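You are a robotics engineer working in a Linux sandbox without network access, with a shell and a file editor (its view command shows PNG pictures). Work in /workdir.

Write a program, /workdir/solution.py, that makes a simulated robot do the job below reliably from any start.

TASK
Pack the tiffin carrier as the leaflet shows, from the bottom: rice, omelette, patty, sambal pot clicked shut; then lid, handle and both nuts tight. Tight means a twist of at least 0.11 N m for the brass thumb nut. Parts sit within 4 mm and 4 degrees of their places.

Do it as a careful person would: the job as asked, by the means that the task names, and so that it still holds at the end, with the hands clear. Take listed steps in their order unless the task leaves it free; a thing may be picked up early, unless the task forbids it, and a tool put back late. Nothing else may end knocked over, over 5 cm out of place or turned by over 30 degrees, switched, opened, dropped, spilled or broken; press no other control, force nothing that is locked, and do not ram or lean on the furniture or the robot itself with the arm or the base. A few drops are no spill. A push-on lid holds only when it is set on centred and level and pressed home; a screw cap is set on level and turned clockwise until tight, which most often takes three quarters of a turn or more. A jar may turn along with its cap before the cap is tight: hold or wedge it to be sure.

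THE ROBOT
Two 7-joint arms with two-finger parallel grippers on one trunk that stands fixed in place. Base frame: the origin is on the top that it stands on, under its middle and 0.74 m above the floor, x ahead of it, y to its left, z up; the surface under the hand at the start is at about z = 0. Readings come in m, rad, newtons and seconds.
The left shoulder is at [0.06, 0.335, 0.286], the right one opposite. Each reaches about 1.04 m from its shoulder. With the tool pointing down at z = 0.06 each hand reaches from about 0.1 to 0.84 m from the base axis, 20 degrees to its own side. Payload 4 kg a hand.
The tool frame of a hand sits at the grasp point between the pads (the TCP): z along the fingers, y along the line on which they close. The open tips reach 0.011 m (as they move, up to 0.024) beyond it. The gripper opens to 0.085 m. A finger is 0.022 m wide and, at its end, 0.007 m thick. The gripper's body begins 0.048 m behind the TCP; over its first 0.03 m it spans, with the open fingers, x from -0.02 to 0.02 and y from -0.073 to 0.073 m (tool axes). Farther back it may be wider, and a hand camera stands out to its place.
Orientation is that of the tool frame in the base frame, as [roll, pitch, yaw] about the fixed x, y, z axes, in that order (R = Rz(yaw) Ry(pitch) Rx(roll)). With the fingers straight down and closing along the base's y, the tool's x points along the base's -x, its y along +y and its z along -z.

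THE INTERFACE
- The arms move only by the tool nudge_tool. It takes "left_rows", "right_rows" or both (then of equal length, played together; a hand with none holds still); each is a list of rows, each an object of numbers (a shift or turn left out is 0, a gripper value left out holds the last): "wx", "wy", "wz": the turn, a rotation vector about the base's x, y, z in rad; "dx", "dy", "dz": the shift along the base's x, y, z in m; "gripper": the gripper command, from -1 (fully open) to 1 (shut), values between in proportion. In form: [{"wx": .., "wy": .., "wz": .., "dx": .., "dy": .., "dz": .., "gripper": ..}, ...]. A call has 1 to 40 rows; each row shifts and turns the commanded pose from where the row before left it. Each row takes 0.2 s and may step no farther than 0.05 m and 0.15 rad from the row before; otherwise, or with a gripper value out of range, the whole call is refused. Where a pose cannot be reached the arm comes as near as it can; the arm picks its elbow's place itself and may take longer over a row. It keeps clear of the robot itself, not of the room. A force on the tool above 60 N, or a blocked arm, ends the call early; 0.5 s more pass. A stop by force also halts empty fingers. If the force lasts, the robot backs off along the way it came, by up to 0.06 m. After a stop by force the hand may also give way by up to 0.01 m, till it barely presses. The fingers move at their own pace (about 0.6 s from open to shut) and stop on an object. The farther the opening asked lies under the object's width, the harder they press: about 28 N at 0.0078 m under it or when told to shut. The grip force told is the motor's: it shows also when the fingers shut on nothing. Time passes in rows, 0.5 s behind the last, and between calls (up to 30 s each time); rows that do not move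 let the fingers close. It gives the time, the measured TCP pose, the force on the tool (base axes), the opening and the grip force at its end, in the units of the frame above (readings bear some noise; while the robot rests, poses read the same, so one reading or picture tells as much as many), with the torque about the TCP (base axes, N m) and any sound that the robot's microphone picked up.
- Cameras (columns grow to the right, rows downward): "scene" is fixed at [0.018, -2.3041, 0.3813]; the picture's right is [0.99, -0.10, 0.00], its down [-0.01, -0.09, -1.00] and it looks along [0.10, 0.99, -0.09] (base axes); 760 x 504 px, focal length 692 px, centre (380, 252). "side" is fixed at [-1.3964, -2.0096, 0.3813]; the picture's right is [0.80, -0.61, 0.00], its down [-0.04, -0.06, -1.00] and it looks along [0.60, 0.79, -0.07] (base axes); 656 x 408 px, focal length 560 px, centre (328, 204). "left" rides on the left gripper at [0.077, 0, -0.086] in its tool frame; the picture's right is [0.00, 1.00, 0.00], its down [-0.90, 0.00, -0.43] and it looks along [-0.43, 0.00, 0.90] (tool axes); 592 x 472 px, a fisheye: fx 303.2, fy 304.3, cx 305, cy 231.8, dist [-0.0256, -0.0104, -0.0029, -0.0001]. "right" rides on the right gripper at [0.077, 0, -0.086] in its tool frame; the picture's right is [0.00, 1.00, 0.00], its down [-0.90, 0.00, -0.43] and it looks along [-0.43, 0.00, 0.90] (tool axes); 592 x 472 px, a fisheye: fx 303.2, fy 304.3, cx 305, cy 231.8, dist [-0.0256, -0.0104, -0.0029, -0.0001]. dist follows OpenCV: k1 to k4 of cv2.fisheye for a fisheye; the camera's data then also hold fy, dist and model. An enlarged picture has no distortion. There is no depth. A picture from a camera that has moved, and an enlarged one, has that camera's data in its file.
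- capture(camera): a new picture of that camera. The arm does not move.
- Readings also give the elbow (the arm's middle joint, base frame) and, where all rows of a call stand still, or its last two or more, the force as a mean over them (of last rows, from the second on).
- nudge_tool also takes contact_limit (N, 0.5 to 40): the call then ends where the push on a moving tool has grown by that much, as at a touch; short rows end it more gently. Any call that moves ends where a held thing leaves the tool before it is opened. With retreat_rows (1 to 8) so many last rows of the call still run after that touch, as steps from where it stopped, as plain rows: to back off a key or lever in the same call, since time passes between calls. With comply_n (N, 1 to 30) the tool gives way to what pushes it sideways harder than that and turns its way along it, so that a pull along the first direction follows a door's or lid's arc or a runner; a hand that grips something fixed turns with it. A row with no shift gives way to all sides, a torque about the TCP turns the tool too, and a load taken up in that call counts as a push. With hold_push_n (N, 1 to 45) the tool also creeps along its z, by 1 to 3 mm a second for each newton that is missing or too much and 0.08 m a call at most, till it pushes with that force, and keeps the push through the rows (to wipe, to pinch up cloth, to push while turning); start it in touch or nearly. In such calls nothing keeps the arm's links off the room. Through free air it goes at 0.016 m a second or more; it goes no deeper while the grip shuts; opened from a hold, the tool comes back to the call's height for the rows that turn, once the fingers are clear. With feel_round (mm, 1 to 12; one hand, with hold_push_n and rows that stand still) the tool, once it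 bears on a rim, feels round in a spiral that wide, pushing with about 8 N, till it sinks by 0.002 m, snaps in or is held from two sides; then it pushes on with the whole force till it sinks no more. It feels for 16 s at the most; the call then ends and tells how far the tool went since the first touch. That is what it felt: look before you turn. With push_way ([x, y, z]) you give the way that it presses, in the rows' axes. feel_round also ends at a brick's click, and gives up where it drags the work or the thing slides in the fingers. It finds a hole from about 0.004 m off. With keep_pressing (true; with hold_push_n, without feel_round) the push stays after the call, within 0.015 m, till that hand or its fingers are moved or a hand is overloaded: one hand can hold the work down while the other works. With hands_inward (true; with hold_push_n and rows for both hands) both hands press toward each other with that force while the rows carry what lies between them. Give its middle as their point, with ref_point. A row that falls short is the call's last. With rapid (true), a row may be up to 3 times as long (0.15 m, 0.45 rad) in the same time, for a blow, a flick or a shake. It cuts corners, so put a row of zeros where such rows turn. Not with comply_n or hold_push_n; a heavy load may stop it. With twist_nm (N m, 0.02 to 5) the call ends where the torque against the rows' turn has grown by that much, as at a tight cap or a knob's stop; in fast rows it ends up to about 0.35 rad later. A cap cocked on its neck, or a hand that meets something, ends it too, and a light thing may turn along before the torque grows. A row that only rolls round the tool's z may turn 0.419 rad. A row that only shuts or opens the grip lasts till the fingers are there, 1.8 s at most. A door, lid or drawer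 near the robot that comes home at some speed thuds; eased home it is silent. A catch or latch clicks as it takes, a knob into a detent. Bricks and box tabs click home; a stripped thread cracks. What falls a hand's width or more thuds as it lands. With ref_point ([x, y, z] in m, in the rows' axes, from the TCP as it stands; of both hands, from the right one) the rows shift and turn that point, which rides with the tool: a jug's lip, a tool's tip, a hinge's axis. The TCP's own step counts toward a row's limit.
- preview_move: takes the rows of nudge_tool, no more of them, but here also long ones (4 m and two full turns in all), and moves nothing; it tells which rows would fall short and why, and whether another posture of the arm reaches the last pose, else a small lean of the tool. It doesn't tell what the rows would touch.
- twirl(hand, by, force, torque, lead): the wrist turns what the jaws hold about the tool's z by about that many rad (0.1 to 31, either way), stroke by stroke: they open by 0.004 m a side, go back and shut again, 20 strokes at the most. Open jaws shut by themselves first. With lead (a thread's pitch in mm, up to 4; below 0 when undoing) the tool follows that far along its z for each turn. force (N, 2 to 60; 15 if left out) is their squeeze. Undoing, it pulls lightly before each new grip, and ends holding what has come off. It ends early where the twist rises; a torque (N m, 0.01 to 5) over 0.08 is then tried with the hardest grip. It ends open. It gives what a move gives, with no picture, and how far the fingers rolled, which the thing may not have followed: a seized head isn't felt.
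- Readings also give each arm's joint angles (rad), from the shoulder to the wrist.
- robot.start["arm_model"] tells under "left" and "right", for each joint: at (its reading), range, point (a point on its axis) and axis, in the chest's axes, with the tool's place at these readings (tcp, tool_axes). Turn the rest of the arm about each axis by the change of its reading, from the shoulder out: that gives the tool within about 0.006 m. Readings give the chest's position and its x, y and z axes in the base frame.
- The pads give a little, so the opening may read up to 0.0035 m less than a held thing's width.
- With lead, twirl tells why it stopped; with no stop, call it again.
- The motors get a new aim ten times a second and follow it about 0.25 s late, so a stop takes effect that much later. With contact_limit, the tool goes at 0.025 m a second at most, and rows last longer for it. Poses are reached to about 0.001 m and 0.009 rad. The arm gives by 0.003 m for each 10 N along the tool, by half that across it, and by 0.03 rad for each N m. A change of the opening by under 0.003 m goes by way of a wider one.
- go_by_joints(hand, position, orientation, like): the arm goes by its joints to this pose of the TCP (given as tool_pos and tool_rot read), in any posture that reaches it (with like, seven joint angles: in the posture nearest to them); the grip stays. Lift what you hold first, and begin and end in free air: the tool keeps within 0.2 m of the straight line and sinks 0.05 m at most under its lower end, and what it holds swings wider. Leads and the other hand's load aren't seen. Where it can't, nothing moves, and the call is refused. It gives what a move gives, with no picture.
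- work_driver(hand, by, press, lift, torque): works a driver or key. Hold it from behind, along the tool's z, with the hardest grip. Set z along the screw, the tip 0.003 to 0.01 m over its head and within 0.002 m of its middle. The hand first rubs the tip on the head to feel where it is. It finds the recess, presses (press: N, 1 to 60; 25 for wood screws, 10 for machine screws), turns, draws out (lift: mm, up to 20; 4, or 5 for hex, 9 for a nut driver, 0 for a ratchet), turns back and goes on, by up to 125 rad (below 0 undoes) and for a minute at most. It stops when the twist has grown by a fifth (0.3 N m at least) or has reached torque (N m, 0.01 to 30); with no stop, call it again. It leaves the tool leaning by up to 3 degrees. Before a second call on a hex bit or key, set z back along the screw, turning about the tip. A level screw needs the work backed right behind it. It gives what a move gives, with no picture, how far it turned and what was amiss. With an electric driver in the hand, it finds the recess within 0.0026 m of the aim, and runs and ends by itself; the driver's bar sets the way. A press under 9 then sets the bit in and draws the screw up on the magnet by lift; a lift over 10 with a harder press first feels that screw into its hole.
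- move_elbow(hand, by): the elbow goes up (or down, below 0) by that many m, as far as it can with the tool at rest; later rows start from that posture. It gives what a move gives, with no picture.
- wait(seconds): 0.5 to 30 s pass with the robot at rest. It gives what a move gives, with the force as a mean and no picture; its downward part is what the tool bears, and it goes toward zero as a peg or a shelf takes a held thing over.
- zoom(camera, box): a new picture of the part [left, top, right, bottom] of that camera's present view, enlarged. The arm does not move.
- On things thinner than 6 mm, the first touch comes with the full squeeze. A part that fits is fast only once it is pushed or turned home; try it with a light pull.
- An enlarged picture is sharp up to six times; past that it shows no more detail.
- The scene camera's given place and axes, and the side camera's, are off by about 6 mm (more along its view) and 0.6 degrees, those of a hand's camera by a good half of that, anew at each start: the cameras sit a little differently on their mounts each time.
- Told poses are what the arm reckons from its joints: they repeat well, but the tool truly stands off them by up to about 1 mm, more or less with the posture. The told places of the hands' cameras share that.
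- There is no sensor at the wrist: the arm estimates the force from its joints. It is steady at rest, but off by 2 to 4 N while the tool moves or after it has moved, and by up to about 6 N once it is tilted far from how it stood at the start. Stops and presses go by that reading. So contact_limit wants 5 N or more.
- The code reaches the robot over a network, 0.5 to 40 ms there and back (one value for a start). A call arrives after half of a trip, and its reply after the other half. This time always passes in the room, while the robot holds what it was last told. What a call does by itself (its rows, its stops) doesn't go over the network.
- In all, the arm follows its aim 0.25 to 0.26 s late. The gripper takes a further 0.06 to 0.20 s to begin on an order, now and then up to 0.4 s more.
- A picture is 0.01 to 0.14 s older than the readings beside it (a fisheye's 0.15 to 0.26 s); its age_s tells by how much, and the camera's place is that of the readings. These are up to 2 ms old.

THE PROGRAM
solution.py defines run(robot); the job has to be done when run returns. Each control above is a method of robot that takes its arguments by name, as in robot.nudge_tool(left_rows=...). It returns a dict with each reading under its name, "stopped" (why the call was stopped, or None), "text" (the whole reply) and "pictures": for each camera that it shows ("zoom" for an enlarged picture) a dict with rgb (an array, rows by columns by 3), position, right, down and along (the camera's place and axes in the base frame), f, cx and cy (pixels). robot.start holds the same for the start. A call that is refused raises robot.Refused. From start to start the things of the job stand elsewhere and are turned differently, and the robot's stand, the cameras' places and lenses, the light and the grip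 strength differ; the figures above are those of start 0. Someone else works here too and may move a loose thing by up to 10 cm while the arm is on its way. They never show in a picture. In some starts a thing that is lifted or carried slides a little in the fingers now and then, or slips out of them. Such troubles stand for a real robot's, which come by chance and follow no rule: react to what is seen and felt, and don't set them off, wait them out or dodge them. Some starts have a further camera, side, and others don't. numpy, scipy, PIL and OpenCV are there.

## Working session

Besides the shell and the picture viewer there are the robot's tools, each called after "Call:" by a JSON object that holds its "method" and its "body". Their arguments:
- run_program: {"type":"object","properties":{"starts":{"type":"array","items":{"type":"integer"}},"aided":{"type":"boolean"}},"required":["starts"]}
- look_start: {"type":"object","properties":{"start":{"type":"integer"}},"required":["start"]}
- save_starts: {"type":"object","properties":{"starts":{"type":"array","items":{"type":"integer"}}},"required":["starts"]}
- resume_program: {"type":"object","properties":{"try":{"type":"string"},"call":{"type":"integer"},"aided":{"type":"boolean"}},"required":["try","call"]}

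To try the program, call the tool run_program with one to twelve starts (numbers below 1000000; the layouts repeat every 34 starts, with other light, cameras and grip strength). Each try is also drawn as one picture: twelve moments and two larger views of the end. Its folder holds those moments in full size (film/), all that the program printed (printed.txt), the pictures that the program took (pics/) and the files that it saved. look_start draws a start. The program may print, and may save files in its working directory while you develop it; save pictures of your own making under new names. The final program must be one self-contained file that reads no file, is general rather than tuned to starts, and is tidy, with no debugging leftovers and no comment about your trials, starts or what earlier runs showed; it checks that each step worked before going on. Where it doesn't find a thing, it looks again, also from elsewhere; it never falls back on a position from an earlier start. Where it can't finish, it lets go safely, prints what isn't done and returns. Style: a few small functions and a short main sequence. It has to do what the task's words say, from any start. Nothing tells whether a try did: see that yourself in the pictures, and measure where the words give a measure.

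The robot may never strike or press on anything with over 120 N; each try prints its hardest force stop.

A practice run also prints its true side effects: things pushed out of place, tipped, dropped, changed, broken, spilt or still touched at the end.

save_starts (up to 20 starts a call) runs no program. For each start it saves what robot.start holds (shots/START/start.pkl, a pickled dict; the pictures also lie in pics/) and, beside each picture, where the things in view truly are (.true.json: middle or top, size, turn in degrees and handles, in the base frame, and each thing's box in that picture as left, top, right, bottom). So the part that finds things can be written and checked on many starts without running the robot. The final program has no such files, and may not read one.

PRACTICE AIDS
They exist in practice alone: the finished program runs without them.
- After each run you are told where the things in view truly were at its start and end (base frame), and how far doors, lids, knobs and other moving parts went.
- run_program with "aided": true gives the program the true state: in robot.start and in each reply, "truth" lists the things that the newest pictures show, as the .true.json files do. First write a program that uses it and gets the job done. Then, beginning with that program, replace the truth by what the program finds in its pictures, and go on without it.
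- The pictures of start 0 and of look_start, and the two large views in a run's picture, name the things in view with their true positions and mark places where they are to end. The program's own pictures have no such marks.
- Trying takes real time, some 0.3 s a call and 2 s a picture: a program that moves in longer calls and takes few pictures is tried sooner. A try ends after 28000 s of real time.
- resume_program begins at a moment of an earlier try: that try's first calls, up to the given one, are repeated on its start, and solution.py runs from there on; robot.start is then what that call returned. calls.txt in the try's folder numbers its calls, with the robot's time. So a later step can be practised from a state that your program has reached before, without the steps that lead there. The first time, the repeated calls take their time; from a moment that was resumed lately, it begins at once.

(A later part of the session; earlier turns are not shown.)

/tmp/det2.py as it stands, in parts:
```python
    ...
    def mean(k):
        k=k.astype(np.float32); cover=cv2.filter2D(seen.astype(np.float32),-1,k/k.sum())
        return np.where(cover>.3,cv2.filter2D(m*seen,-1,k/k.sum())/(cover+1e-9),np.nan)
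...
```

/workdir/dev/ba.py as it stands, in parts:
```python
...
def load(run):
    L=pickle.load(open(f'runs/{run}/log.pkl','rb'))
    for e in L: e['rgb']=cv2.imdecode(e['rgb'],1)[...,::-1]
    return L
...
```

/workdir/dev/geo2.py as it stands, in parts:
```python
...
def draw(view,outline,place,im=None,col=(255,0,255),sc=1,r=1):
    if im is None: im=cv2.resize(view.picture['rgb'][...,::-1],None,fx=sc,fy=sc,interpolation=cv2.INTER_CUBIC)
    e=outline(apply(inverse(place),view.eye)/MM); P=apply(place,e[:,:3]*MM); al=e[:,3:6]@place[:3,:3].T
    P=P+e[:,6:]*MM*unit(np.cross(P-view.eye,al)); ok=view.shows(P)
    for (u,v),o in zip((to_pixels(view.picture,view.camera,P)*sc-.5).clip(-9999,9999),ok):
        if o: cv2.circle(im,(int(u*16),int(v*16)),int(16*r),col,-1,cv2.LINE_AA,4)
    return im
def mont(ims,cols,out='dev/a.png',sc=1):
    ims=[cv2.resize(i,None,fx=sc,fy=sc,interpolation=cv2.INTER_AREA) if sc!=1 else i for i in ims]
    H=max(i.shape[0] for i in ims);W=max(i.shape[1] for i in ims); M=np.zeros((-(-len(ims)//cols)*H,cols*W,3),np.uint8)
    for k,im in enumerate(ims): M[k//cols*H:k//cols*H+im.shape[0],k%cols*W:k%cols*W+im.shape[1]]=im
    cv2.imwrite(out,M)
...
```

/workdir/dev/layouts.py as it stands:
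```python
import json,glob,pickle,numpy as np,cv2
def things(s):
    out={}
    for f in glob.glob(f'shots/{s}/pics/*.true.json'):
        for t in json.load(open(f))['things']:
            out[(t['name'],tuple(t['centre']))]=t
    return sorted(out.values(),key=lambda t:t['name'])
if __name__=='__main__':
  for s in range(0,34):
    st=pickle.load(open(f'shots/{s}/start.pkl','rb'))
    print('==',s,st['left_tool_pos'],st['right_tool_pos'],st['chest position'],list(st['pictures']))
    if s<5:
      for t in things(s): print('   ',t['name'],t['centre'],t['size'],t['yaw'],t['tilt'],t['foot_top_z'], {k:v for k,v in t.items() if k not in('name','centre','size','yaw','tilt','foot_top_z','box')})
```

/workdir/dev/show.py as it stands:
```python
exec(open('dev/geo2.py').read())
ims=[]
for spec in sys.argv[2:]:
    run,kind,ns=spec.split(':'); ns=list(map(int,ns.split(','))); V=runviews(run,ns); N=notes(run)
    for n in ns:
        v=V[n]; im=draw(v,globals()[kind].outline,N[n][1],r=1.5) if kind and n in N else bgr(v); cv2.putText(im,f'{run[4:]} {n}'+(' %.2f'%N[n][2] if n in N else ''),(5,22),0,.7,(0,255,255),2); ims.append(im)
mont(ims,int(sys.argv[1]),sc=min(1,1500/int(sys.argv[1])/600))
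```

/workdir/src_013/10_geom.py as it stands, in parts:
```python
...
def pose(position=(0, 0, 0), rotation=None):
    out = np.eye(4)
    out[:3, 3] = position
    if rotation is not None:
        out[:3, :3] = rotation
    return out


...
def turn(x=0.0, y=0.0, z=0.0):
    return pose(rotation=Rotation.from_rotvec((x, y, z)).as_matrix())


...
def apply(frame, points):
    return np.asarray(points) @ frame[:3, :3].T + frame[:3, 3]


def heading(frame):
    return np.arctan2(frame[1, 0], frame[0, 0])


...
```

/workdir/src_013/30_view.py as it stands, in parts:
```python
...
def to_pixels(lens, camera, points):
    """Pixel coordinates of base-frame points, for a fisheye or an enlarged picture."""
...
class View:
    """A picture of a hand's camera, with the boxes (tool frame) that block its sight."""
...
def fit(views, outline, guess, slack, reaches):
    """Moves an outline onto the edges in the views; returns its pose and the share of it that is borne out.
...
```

```bash
cd /workdir; for s in 54 62; do echo == $s; grep -n -E "Trouble|MISSING|!|carrier\?|PACK|set down" runs/013_start$s/out.txt | cut -c1-170; done; for s in 44 50 58; do echo == $s; sed -n '/PACK handle/,$p' runs/013_start$s/out.txt | grep -E "rod|twirl|!|seated|PACK" | cut -c1-150 | awk '/twirl \[/{n++; if(n%4!=1) next} {print}'; done
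```

```text
== 54
2:[23 28s] PACK tin
15:[64 112s] PACK rice
19:[82 147s]  set down [427.34 522.86  24.95]
40:[181 284s] PACK tin
53:[221 340s] PACK omelette
64:[266 400s] PACK tin
66:[271 408s]   MISSING locate 0.11 [ 215.15 -195.48    8.02]
67:Trouble: the tin is not where it was
69:[306 471s] PACK tin
82:[348 546s] PACK patty
85:[361 568s]   ! nudge_tool  stopped in row 3 (right hand): the held thing left the tool; the commanded pose is now the measured one
86:[363 572s]   ! nudge_tool  stopped in row 3 (right hand): the held thing left the tool; the commanded pose is now the measured one
88:[367 576s]  set down [ 366.94 -507.21   25.72]
92:[387 606s]   ! nudge_tool  stopped in row 3 (right hand): the held thing left the tool; the commanded pose is now the measured one
97:[406 632s]   ! nudge_tool  stopped in row 13 (right hand): the held thing left the tool; the commanded pose is now the measured one
98:Trouble: stopped in row 13 (right hand): the held thing left the tool; the commanded pose is now the measured one
99:[408 634s]  set down [ 368.4 -507.8   26.7]
101:[428 665s]   MISSING locate 0.23 [231.17  58.88 100.91]
102:[428 665s]  on carrier? False 0.23
104:[446 694s] PACK patty
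115:[489 762s] PACK tin
128:[528 821s] PACK sambal pot
132:[543 844s]  set down [ 426.52 -176.67   37.1 ]
137:[566 884s]   ! nudge_tool  stopped in row 4 (right hand): the held thing left the tool; the commanded pose is now the measured one
138:Trouble: stopped in row 4 (right hand): the held thing left the tool; the commanded pose is now the measured one
140:[586 916s] PACK sambal pot
151:[616 964s] PACK pot lid
153:[623 976s]   MISSING locate 0.65 [ 476.88 -443.06    5.58]
154:Trouble: the pot lid is not where it was
156:[657 1034s] PACK pot lid
164:[690 1087s]   ! nudge_tool snap stopped in row 4 (right hand): the force on the tool changed by as much as was asked; the commanded pose now lies on the row's line, a
168:[699 1097s] PACK lid
180:[741 1159s] PACK handle
193:[788 1228s] PACK nut
216:[873 1490s]   ! twirl  the twist at the wrist rose to the torque asked for
220:[876 1492s] PACK nut
243:[959 1752s]   ! twirl  the twist at the wrist rose to the torque asked for
246:Trouble: the nut has seized above the handle
248:[967 1758s]  on carrier? True 0.70
249:[967 1758s] PACK nut
250:[974 1780s]   ! twirl  the twist at the wrist rose to the torque asked for
== 62
2:[22 28s] PACK tin
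15:[63 110s] PACK rice
26:[101 174s] PACK tin
28:[106 183s]   MISSING locate 0.16 [423.   194.18   7.88]
29:Trouble: the tin is not where it was
31:[140 238s] PACK tin
44:[178 309s] PACK omelette
55:[221 369s] PACK tin
68:[267 439s] PACK patty
71:[285 467s]   ! nudge_tool  stopped in row 3 (right hand): the held thing left the tool; the commanded pose is now the measured one
73:[287 470s]  set down [118.92  95.62  26.5 ]
85:[335 546s] PACK tin
98:[379 608s] PACK sambal pot
109:[412 651s] PACK pot lid
113:[427 672s]  set down [ 461.06 -417.54   34.69]
122:[467 729s]   ! nudge_tool snap stopped in row 4 (right hand): the force on the tool changed by as much as was asked; the commanded pose now lies on the row's line, as
126:[473 735s] PACK lid
130:[486 764s]  set down [437.36 342.7   45.21]
143:[532 828s] PACK handle
153:Trouble: the handle has caught on a rod
154:[572 886s]  set down [480.7 -66.9  36.2]
156:[585 910s]   MISSING locate 0.30 [302.35 -52.3  203.84]
157:[585 910s]  on carrier? False 0.30
159:[604 939s] PACK handle
169:Trouble: the handle has caught on a rod
170:[640 989s]  set down [481.2 -66.5  35.1]
172:[656 1011s]   MISSING locate 0.24 [302.84 -50.32 203.8 ]
173:[656 1011s]  on carrier? False 0.24
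175:[673 1035s] PACK handle
188:[713 1090s] PACK nut
192:[727 1114s]  set down [ 417.58 -537.52   29.88]
216:[813 1381s]   ! twirl  the twist at the wrist rose to the torque asked for
220:[816 1383s] PACK nut
243:[894 1637s]   ! twirl  the twist at the wrist rose to the torque asked for
== 44
[491 800s] PACK handle
[511 843s]   rod 0.86 [-1.12 -0.5  -0.  ] err 
[514 846s]   rod 0.79 [-0.66 -0.06  0.03] err 
[530 868s]  seated [ -0.14   0.   196.11   0.87  -0.58 179.8 ]
[530 868s] PACK nut
[572 936s]   rod 0.77 [ 0.02 -0.49  0.01] err 
[592 970s]   twirl [378.9 -73.3 250.8] lean 0.1 j7 -1.28 2.793 2
[601 1026s]   twirl [378.4 -73.2 248.9] lean 0.2 j7 -1.31 2.793 2
[611 1082s]   twirl [378.9 -73.2 247.5] lean 0.1 j7 -1.29 2.793 2
[619 1135s]   twirl [379.2 -73.6 245.4] lean 0.1 j7 -1.30 2.793 2
[621 1154s]   ! twirl  the twist at the wrist rose to the torque asked for
[624 1156s]  seated [  67.28    0.22  209.2     0.37   -0.07 -134.45]
[624 1156s] PACK nut
[645 1186s]   rod 0.69 [0.84 0.09 0.01] err 
[671 1249s]   twirl [247.8 -76.9 250.7] lean 0.1 j7 -1.29 2.793 2
[680 1304s]   twirl [246.9 -77.1 248.7] lean 0.3 j7 -1.31 2.793 2
[693 1364s]   twirl [247.1 -76.8 246.6] lean 0.1 j7 -1.29 2.793 2
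[699 1409s]   ! twirl  the twist at the wrist rose to the torque asked for
[702 1412s]  seated [ -65.14    0.83  209.69    1.02   -1.04 -118.17]
== 50
[524 835s] PACK handle
[544 866s]   rod 0.73 [-0.77 -0.88  0.01] err 
[547 869s]   rod 0.82 [-0.94 -0.86  0.01] err 
[565 893s]  seated [   0.49   -0.39  195.96    0.96   -0.53 -179.94]
[565 893s] PACK nut
[586 924s]   rod 0.71 [0.25 0.13 0.02] err 
[610 962s]   twirl [ 322.6 -122.3  250.5] lean 0.2 j7 -1.31 2.793 2
[624 1021s]   twirl [ 322.6 -122.4  248.7] lean 0.2 j7 -1.31 2.793 2
[633 1076s]   twirl [ 322.8 -122.3  247.8] lean 0.4 j7 -1.30 2.793 2
[641 1130s]   twirl [ 323.4 -122.6  246.2] lean 0.5 j7 -1.30 2.793 2
[645 1150s]   ! twirl  the twist at the wrist rose to the torque asked for
[648 1153s]  seated [ 66.34  -2.07 208.17  -0.8    0.93 134.22]
[648 1153s] PACK nut
[668 1179s]   rod 0.85 [-5.35  0.8   0.02] err 
[694 1240s]   twirl [ 317.6 -254.2  249.6] lean 0.3 j7 -1.31 2.793 2
[706 1298s]   twirl [ 317.5 -254.2  248. ] lean 0.4 j7 -1.30 2.793 2
[721 1358s]   twirl [ 317.7 -254.3  248.3] lean 0.4 j7 -1.32 2.793 2
[729 1406s]   ! twirl  the twist at the wrist rose to the torque asked for
[732 1408s]  seated [-65.99  -1.38 210.24  -1.07   1.38 104.2 ]
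== 58
[506 794s] PACK handle
[531 838s]   rod 0.87 [-0.55 -1.24  0.02] err 
[534 840s]   rod 0.74 [-0.73 -0.66  0.04] err 
[552 862s]  seated [   0.32    0.66  196.11   -0.91    0.05 -179.77]
[552 862s] PACK nut
[579 911s]   rod 0.77 [0.48 1.34 0.02] err 
[597 943s]   twirl [301.9  81.4 251.8] lean 0.3 j7 1.20 2.793 2
[606 998s]   twirl [302.   81.6 249.9] lean 0.3 j7 1.29 2.793 2
[617 1054s]   twirl [302.8  82.8 248.2] lean 0.1 j7 1.30 2.793 2
[629 1111s]   twirl [302.6  82.5 246.3] lean 0.2 j7 1.30 2.793 2
[631 1130s]   ! twirl  the twist at the wrist rose to the torque asked for
[634 1132s]  seated [ 66.76  -0.21 208.8   -0.87   1.1  129.02]
[634 1132s] PACK nut
[676 1209s]   rod 0.77 [ 0.26 -1.59  0.02] err 
[705 1274s]   twirl [171.   59.4 249.6] lean 0.1 j7 -1.30 2.793 2
[716 1331s]   twirl [171.2  59.5 248.9] lean 0.3 j7 -1.30 2.793 2
[726 1386s]   twirl [171.2  59.3 247.6] lean 0.5 j7 -1.29 2.793 2
[735 1435s]   ! twirl  the twist at the wrist rose to the torque asked for
[738 1437s]  seated [ -65.77    2.35  210.37   -1.37   -0.63 -102.39]
```

```bash
cd /workdir; cat dev/slips.py; python dev/slips.py 010 012 013 2>&1 | cut -c1-230 | head -70; grep -H -B1 "is not where" runs/01[0-3]*/out.txt | grep -E "plan|MISSING" | cut -c1-120
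```

```text
import sys,pickle,glob,re,numpy as np
np.set_printoptions(precision=0,suppress=True)
for r in sorted(sum([glob.glob(f'runs/{a}*') for a in sys.argv[1:]],[])):
  try: T=open(r+'/out.txt').read().split('\n'); L=pickle.load(open(r+'/spy.pkl','rb'))
  except Exception: continue
  kind=None; ts=None; last=-9; n=0; out=[]
  for l in T:
    m=re.match(r'\[(\d+) (\d+)s\]\s+(.*)',l)
    if not m: continue
    i,t,s=int(m[1]),int(m[2]),m[3]
    if s.startswith('PACK'): kind=s[5:]
    if s.startswith('squeeze'): ts=t; n+=1; sq=s[8:]
    if s.startswith('lower'): ts=None
    if ts and ('thud' in s or 'left the tool' in s):
      e=L[i][2]; k=L[i][1]; h=k.get('hand') or ('left' if 'left_rows' in k else 'right')
      out.append(f"   {i} {kind} {sq} after {t-ts}s at {np.array(e[h+'_tool_pos'])*1e3} {L[i][0][:5]} {'thud' if 'thud' in s else ''} {'left' if 'left the' in s else ''}"); ts=None
  print(r[5:],'grips',n,'slips',len(out)); print(*out,sep='\n') if out else 0
010_start1 grips 15 slips 0
010_start10 grips 6 slips 4
   86 rice w 53.0 g 3.9 after 1s at [168. 262.  42.] nudge  left
   131 rice w 53.0 g 3.2 after 1s at [168. 262.  44.] nudge  left
   175 rice w 53.0 g 2.9 after 1s at [172. 262.  47.] nudge  left
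   216 rice w 52.6 g 3.1 after 1s at [168. 262.  41.] nudge  left
010_start21 grips 17 slips 0
010_start3 grips 9 slips 0
010_start30 grips 20 slips 1
   597 nut w 25.6 g 21.1 after 4s at [ 475. -590.  285.] nudge thud left
010_start31 grips 2 slips 1
   177 rice w 53.1 g 3.8 after 213s at [369. 563. 387.] go_by thud left
010_start33 grips 1 slips 0
010_start4 grips 4 slips 2
   112 rice w 55.2 g 2.9 after 11s at [202. 152. 281.] nudge thud 
   175 rice w 55.2 g 3.0 after 24s at [247.  38. 163.] nudge thud left
010_start5 grips 2 slips 1
   88 rice w 52.5 g 3.6 after 9s at [341.  15. 330.] go_by thud left
010_start6 grips 20 slips 3
   302 patty w 50.4 g 2.6 after 23s at [309.  26. 184.] nudge  left
   577 nut w 24.9 g 33.3 after 3s at [ 229. -319.  211.] nudge thud 
   663 nut w 25.5 g 34.2 after 2s at [ 451. -473.   78.] nudge  left
010_start7 grips 11 slips 0
010_start9 grips 19 slips 5
   151 tin w 3.6 g 21.3 after 2s at [465. 223. 103.] nudge  left
   264 omelette w 54.7 g 2.7 after 4s at [392. 339. 288.] nudge  left
   650 handle w 24.0 g 25.0 after 50s at [298. 544.  78.] nudge thud 
   747 handle w 24.0 g 24.8 after 67s at [336. 503.  83.] nudge thud 
   757 handle w 24.0 g 24.8 after 8s at [486. 335. 330.] go_by thud left
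012_start10 grips 9 slips 9
   49 tin w 3.5 g 17.7 after 31s at [299. -24. 275.] nudge thud left
   78 rice w 55.0 g 3.5 after 1s at [164. 259.  42.] nudge  left
   119 rice w 55.0 g 3.5 after 1s at [161. 259.  37.] nudge  left
   155 rice w 55.4 g 3.5 after 1s at [165. 251.  35.] nudge  left
   194 rice w 55.8 g 3.6 after 2s at [162. 260.  39.] nudge  left
   244 rice w 51.9 g 3.3 after 1s at [170. 245.  48.] nudge  left
   281 rice w 55.4 g 4.0 after 1s at [166. 246.  37.] nudge  left
   315 rice w 55.4 g 4.0 after 1s at [163. 255.  43.] nudge  left
   351 rice w 55.8 g 3.3 after 1s at [162. 250.  36.] nudge  left
012_start13 grips 18 slips 2
   299 patty w 50.4 g 3.2 after 3s at [ 168. -524.  168.] nudge thud left
   336 patty w 50.4 g 3.1 after 7s at [ 392. -595.  331.] go_by thud left
012_start17 grips 17 slips 0
012_start26 grips 16 slips 0
012_start28 grips 12 slips 2
   123 rice w 54.0 g 3.5 after 1s at [304. -53.  83.] nudge  left
   466 pot lid w 47.9 g 32.6 after 8s at [ 379. -104.  330.] go_by thud left
012_start3 grips 15 slips 0
012_start31 grips 21 slips 4
   97 rice w 55.1 g 4.0 after 4s at [154. 503.  77.] nudge  left
   137 rice w 55.1 g 4.2 after 4s at [151. 521.  79.] nudge  left
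   297 omelette w 54.8 g 3.2 after 6s at [481. 356. 329.] go_by  left
   352 omelette w 54.5 g 4.0 after 5s at [415. 455. 332.] go_by thud left
012_start33 grips 15 slips 0
012_start4 grips 21 slips 4
   159 rice w 55.6 g 3.5 after 4s at [196. 364.  73.] nudge  left
   545 tin w 3.6 g 39.2 after 2s at [ 589. -273.   94.] nudge  left
   580 tin w 3.6 g 39.1 after 4s at [ 493. -313.  106.] nudge  left
   737 lid w 52.8 g 42.6 after 2s at [486. 423.  92.] nudge  left
012_start5 grips 22 slips 4
   111 rice w 55.2 g 3.1 after 6s at [428. 388. 332.] go_by thud left
   165 rice w 54.7 g 4.0 after 18s at [342.  28. 261.] nudge thud left
   724 handle w 24.0 g 27.2 after 3s at [478. -37. 300.] nudge  left
   802 nut w 25.9 g 26.4 after 5s at [ 488. -392.   87.] nudge  left
012_start7 grips 7 slips 0
012_start9 grips 20 slips 1
   388 tin w 3.6 g 21.3 after 4s at [ 488. -204.  106.] nudge  left
013_start41 grips 7 slips 1
   89 rice w 54.8 g 3.9 after 6s at [348. 174. 333.] go_by thud left
013_start44 grips 17 slips 0
runs/010_start1/out.txt-[261 456s]  plan patty right lean 0 
runs/010_start10/out.txt-[264 454s]  plan rice left lean 0 
runs/010_start30/out.txt-[239 365s]  plan tin right lean 0 
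runs/010_start31/out.txt-[116 192s]  plan rice right lean 34 relay
runs/010_start31/out.txt-[140 259s]  plan rice right lean 0 
runs/010_start31/out.txt-[164 304s]  plan rice right lean 34 relay
runs/010_start4/out.txt-[201 331s]  plan rice left lean 45 relay
runs/010_start4/out.txt-[223 391s]  plan rice left lean 45 relay
runs/010_start4/out.txt-[245 451s]  plan rice left lean 45 relay
runs/010_start5/out.txt-[104 165s]  plan rice left lean 45 relay
runs/010_start5/out.txt-[126 224s]  plan rice left lean 45 relay
runs/010_start5/out.txt-[148 283s]  plan rice left lean 45 relay
runs/010_start5/out.txt-[170 343s]  plan rice left lean 45 relay
runs/010_start7/out.txt-[442 699s]  plan handle right lean 0 
runs/010_start7/out.txt-[472 760s]  plan handle right lean 0 
runs/010_start7/out.txt-[495 810s]  plan handle right lean 0 
runs/010_start7/out.txt-[518 860s]  plan handle right lean 0 
runs/010_start7/out.txt-[541 910s]  plan handle right lean 0 
runs/010_start9/out.txt-[229 366s]  plan omelette left lean 0 
runs/010_start9/out.txt-[669 1070s]  plan handle left lean 3 
runs/012_start17/out.txt-[136 216s]  plan tin right lean 0 
runs/012_start31/out.txt-[455 742s]  plan tin right lean 0 
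runs/012_start4/out.txt-[200 349s]  plan rice left lean 0 
runs/013_start41/out.txt-[121 228s]   MISSING locate 0.13 [353.9  219.02   8.02]
runs/013_start41/out.txt-[349 611s]   MISSING locate 0.32 [165.39 -70.    16.96]
runs/013_start41/out.txt-[391 706s]   MISSING locate 0.24 [368.44  27.86   7.99]
runs/013_start41/out.txt-[446 792s]   MISSING locate 0.39 [172.7  -57.85  16.96]
runs/013_start41/out.txt-[464 825s]   MISSING locate 0.40 [159.63 -63.23  16.95]
runs/013_start50/out.txt-[150 259s]   MISSING locate 0.06 [403.18  -5.55   7.9 ]
runs/013_start54/out.txt-[271 408s]   MISSING locate 0.11 [ 215.15 -195.48    8.02]
runs/013_start54/out.txt-[623 976s]   MISSING locate 0.65 [ 476.88 -443.06    5.58]
runs/013_start56/out.txt-[29 72s]   MISSING locate 0.36 [248.65 376.93   8.01]
runs/013_start59/out.txt-[53 125s]   MISSING locate 0.25 [ 82.2  739.21   0.06]
runs/013_start62/out.txt-[106 183s]   MISSING locate 0.16 [423.   194.18   7.88]
```

```bash
cd /workdir; sed -n '143,187p' runs/013_start62/out.txt | cut -c1-180; sed -n '240,256p' runs/013_start54/out.txt | cut -c1-180; grep -h -A1 -E "twirl  the twist" runs/013_*/out.txt runs/012_*/out.txt | grep -v '^--' | grep twirl.*j7 | wc -l;  grep -h -A2 -E "twirl  the twist" runs/013_*/out.txt | grep "locate nut" | awk '{print $(NF-4)}' | tr '\n' ' '
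```

```text
[532 828s] PACK handle
[532 828s]  plan handle right lean 0 
[540 845s]   locate handle 0.57 at [480.89 -66.82   8.09] tilt 0.3 moved 0.9
[545 852s]   squeeze w 24.1 g 36.3
[551 861s]   hold 0.59 [ 0.03 -0.27 -4.2   0.28 -0.16  0.1 ] at [272.51 -78.16 298.74] tilt 0.5 g 36.5
[554 864s]   rod 0.72 [-0.33 -1.16  0.02] err 
[557 866s]   rod 0.63 [-0.12 -0.87  0.02] err 
[560 875s]   hold 0.62 [ 0.02 -0.07  0.35 -0.17  0.17  0.02] at [302.39 -50.02 254.39] tilt 0.3 g 36.7
[564 879s]   hold 0.61 [ 0.05 -0.01  0.05  0.   -0.38  0.04] at [302.48 -51.26 233.55] tilt 0.5 g 36.9
[570 884s]   hold 0.63 [-0.52  0.2   4.74 -0.22  2.85 -0.26] at [301.87 -51.15 228.28] tilt 3.0 g 37.3
Trouble: the handle has caught on a rod
[572 886s]  set down [480.7 -66.9  36.2]
[578 899s]   lower 0.0 F [-1.6, -1.4, -0.1] off [0.7 0.5] stop
[585 910s]   MISSING locate 0.30 [302.35 -52.3  203.84]
[585 910s]  on carrier? False 0.30
[604 939s] survey 3 board [338.99 -38.56   0.15] frame [301.9  -51.46  58.39]
[604 939s] PACK handle
[604 939s]  plan handle left lean 0 
[611 955s]   locate handle 0.70 at [481.29 -66.42   7.83] tilt 0.3 moved 0.7
[614 961s]   squeeze w 24.1 g 37.0
[621 970s]   hold 0.59 [ 0.4   0.04 -0.9   0.02 -0.58 -0.26] at [331.84  89.59 301.44] tilt 0.6 g 36.6
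[624 972s]   rod 0.84 [ 0.36  1.03 -0.02] err 
[627 975s]   rod 0.84 [ 0.18  1.28 -0.03] err 
[630 979s]   hold 0.60 [-0.28 -0.1  -0.07 -0.14 -0.25 -0.02] at [302.08 -51.2  254.37] tilt 1.1 g 36.6
[634 983s]   hold 0.62 [-0.06  0.11 -0.39  0.09 -0.07  0.06] at [301.7  -50.43 233.39] tilt 0.1 g 37.1
[639 987s]   hold 0.66 [ 0.01 -0.28  3.38  0.01  2.13  0.18] at [301.64 -50.36 226.46] tilt 2.2 g 37.5
Trouble: the handle has caught on a rod
[640 989s]  set down [481.2 -66.5  35.1]
[647 1001s]   lower -0.1 F [-0.1, -0.2, -1.4] off [ 0.1 -0.3] stop
[656 1011s]   MISSING locate 0.24 [302.84 -50.32 203.8 ]
[656 1011s]  on carrier? False 0.24
[673 1035s] survey 3 board [338.89 -38.62   0.05] frame [302.17 -50.3   58.26]
[673 1035s] PACK handle
[673 1035s]  plan handle right lean 0 
[678 1046s]   locate handle 0.57 at [481.26 -67.03   8.01] tilt 0.6 moved 0.6
[681 1051s]   squeeze w 24.1 g 36.3
[687 1060s]   hold 0.56 [ 0.11  0.03  0.15 -0.18 -0.06  0.16] at [272.07 -78.48 302.79] tilt 0.2 g 36.6
[690 1062s]   rod 0.72 [-0.12 -1.05  0.02] err 
[693 1065s]   rod 0.67 [-0.24 -1.02  0.02] err 
[696 1074s]   hold 0.58 [ 0.04 -0.35 -4.22 -0.01 -0.57 -0.16] at [302.05 -49.26 250.37] tilt 0.7 g 37.1
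[702 1079s]   hold 0.57 [-0.55  0.17  5.48 -0.23  3.33 -0.15] at [302.23 -51.26 239.25] tilt 3.3 g 36.8
[708 1084s]   hold 0.60 [-0.06 -0.04 -0.28 -0.02  0.47 -0.01] at [301.69 -50.27 221.86] tilt 0.8 g 37.3
[709 1087s]   lower 1.5 F [-0.2, 0.1, -0.8] off [-0.31  0.27] stop
[713 1090s]   locate handle 0.40 at [301.47 -51.65 203.9 ] tilt 0.5 moved 0.9
[713 1090s]  seated [  -0.51    0.04  196.04    0.54   -0.43 -179.96]
[953 1706s]   twirl [206.4 -28.  249.1] lean 0.3 j7 -1.31 2.793 2
[955 1719s]   twirl [210.2 -28.6 249.1] lean 0.3 j7 -1.28 2.793 2
[957 1733s]   twirl [206.7 -28.3 248.7] lean 0.0 j7 -1.31 2.793 2
[959 1752s]   ! twirl  the twist at the wrist rose to the torque asked for
[959 1752s]   twirl [207.7 -28.5 248.8] lean 0.1 j7 0.15 1.257 3
[962 1754s]   locate nut 0.65 at [208.21 -27.45 219.65] tilt 1.4 moved 1.2
Trouble: the nut has seized above the handle
[967 1758s]   locate nut 0.70 at [208.04 -28.21 217.36] tilt 2.0 moved 0.6
[967 1758s]  on carrier? True 0.70
[967 1758s] PACK nut
[974 1780s]   ! twirl  the twist at the wrist rose to the torque asked for
[974 1780s]   twirl [208.7 -29.  245.1] lean 0.3 j7 1.27 0.035 2
[977 1782s]   locate nut 0.70 at [207.96 -28.5  217.68] tilt 2.3 moved 1.0
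[977 1782s]  seated [ -66.32   -0.49  209.76   -1.16   -2.16 -116.06]
The carrier is packed and both nuts are tight.
39
217.56] 217.36] ] 218.22] 218.17] 218.44] ] 218.11] 217.87] 216.85] 217.59] 219.65] 217.68] 218.09] ] 218.07] 217.47] 217.51] ] 217.45] 217.96] 
```

```bash
cd /workdir; python dev/show.py 3 013_start62:HANDLE:551,570,696,702,687,713
```

```text
(no output)
```

View /workdir/dev/a.png

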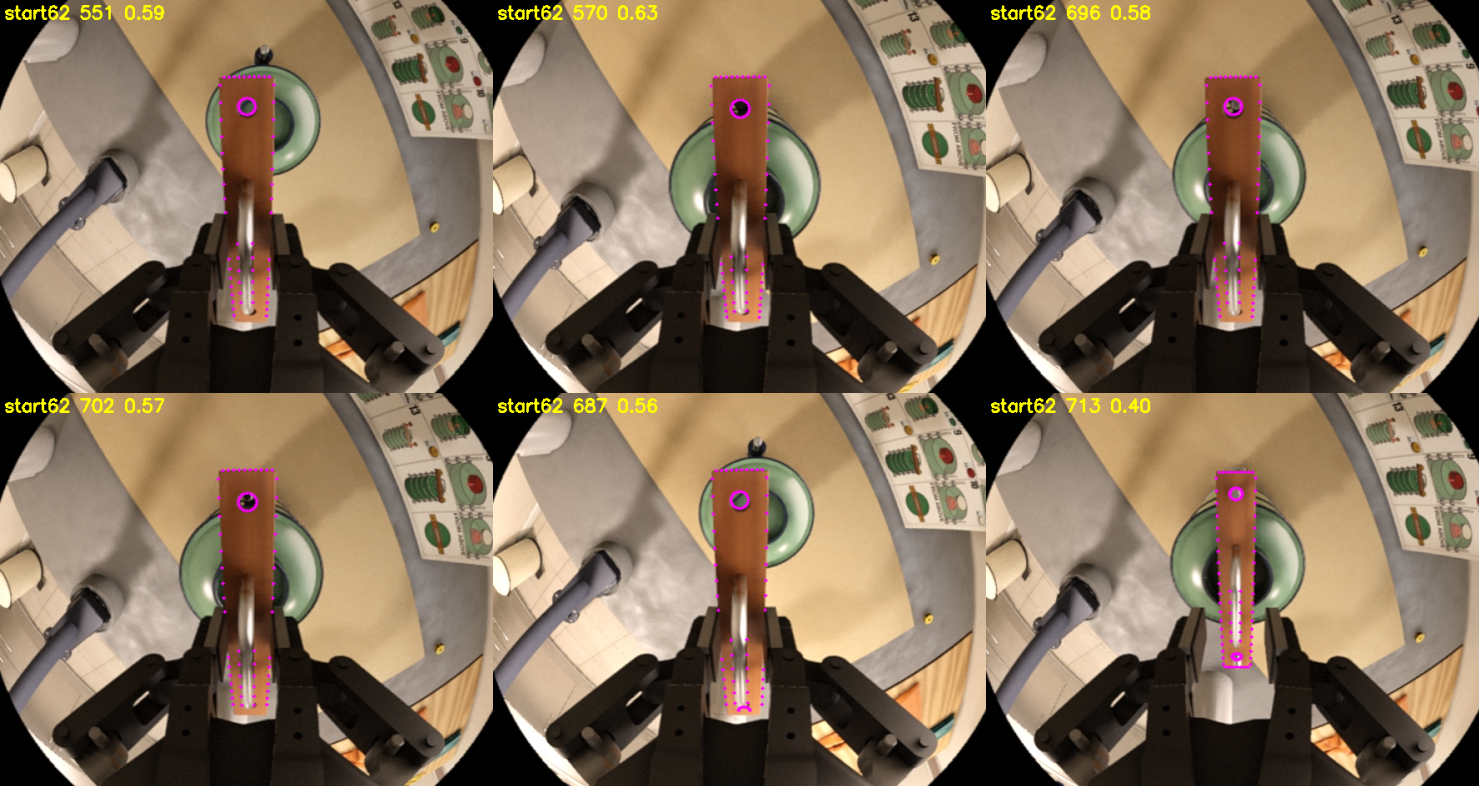

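```bash
cd /workdir; cat > dev/t_hshape.py <<'E'
exec(open('dev/geo2.py').read())
import io,contextlib
B=[b for b in pickle.load(open('/tmp/bench.pkl','rb')) if b[3]=='handle' and b[-1]['tilt']<=1]
def P_of(g,t):
    P=pose(np.array(t['centre'])-[0,0,t['size'][2]/2])@turn(z=np.radians(t['yaw'])+np.pi*round((heading(g)-np.radians(t['yaw']))/np.pi)); return P
ims=[]
for w in ('hold','table','carrier'):
  for run,n,what,k,p,cam,tool,scr,g,t in [b for b in B if b[2]==w][1::9][:3 if w=='hold' else 1]:
    v=View(p,cam,tool,scr); P,s=fit([v],handle_outline,P_of(g,t),(1,1,.01,.3,.3,1),(1,.7,.5)); print(t)
    im=draw(v,handle_outline,P,sc=3,r=1.5); c=(to_pixels(v.picture,v.camera,apply(P,[(.08,0,.011),(-.08,0,.011)])).mean(0)*3).astype(int)
    y0=200 if w=='hold' else max(c[1]-550,0); ims.append(im[y0:y0+1100,max(c[0]-180,0):c[0]+180])
mont(ims,5)
E
python dev/t_hshape.py
```

```text
{'name': 'carrying handle', 'centre': [0.279, 0.067, 0.281], 'size': [0.16, 0.024, 0.049], 'yaw': -83.0, 'tilt': 0, 'foot_top_z': [0.256, 0.306]}
{'name': 'carrying handle', 'centre': [0.272, -0.002, 0.249], 'size': [0.16, 0.024, 0.049], 'yaw': -85.0, 'tilt': 1, 'foot_top_z': [0.224, 0.274]}
{'name': 'carrying handle', 'centre': [0.309, 0.009, 0.247], 'size': [0.16, 0.024, 0.049], 'yaw': -90.0, 'tilt': 0, 'foot_top_z': [0.223, 0.271]}
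{'name': 'carrying handle', 'centre': [0.456, -0.178, 0.032], 'size': [0.16, 0.024, 0.049], 'yaw': -89.0, 'tilt': 0, 'foot_top_z': [0.008, 0.057]}
{'name': 'carrying handle', 'centre': [0.28, 0.067, 0.228], 'size': [0.16, 0.024, 0.049], 'yaw': -83.0, 'tilt': 0, 'foot_top_z': [0.204, 0.253]}
```

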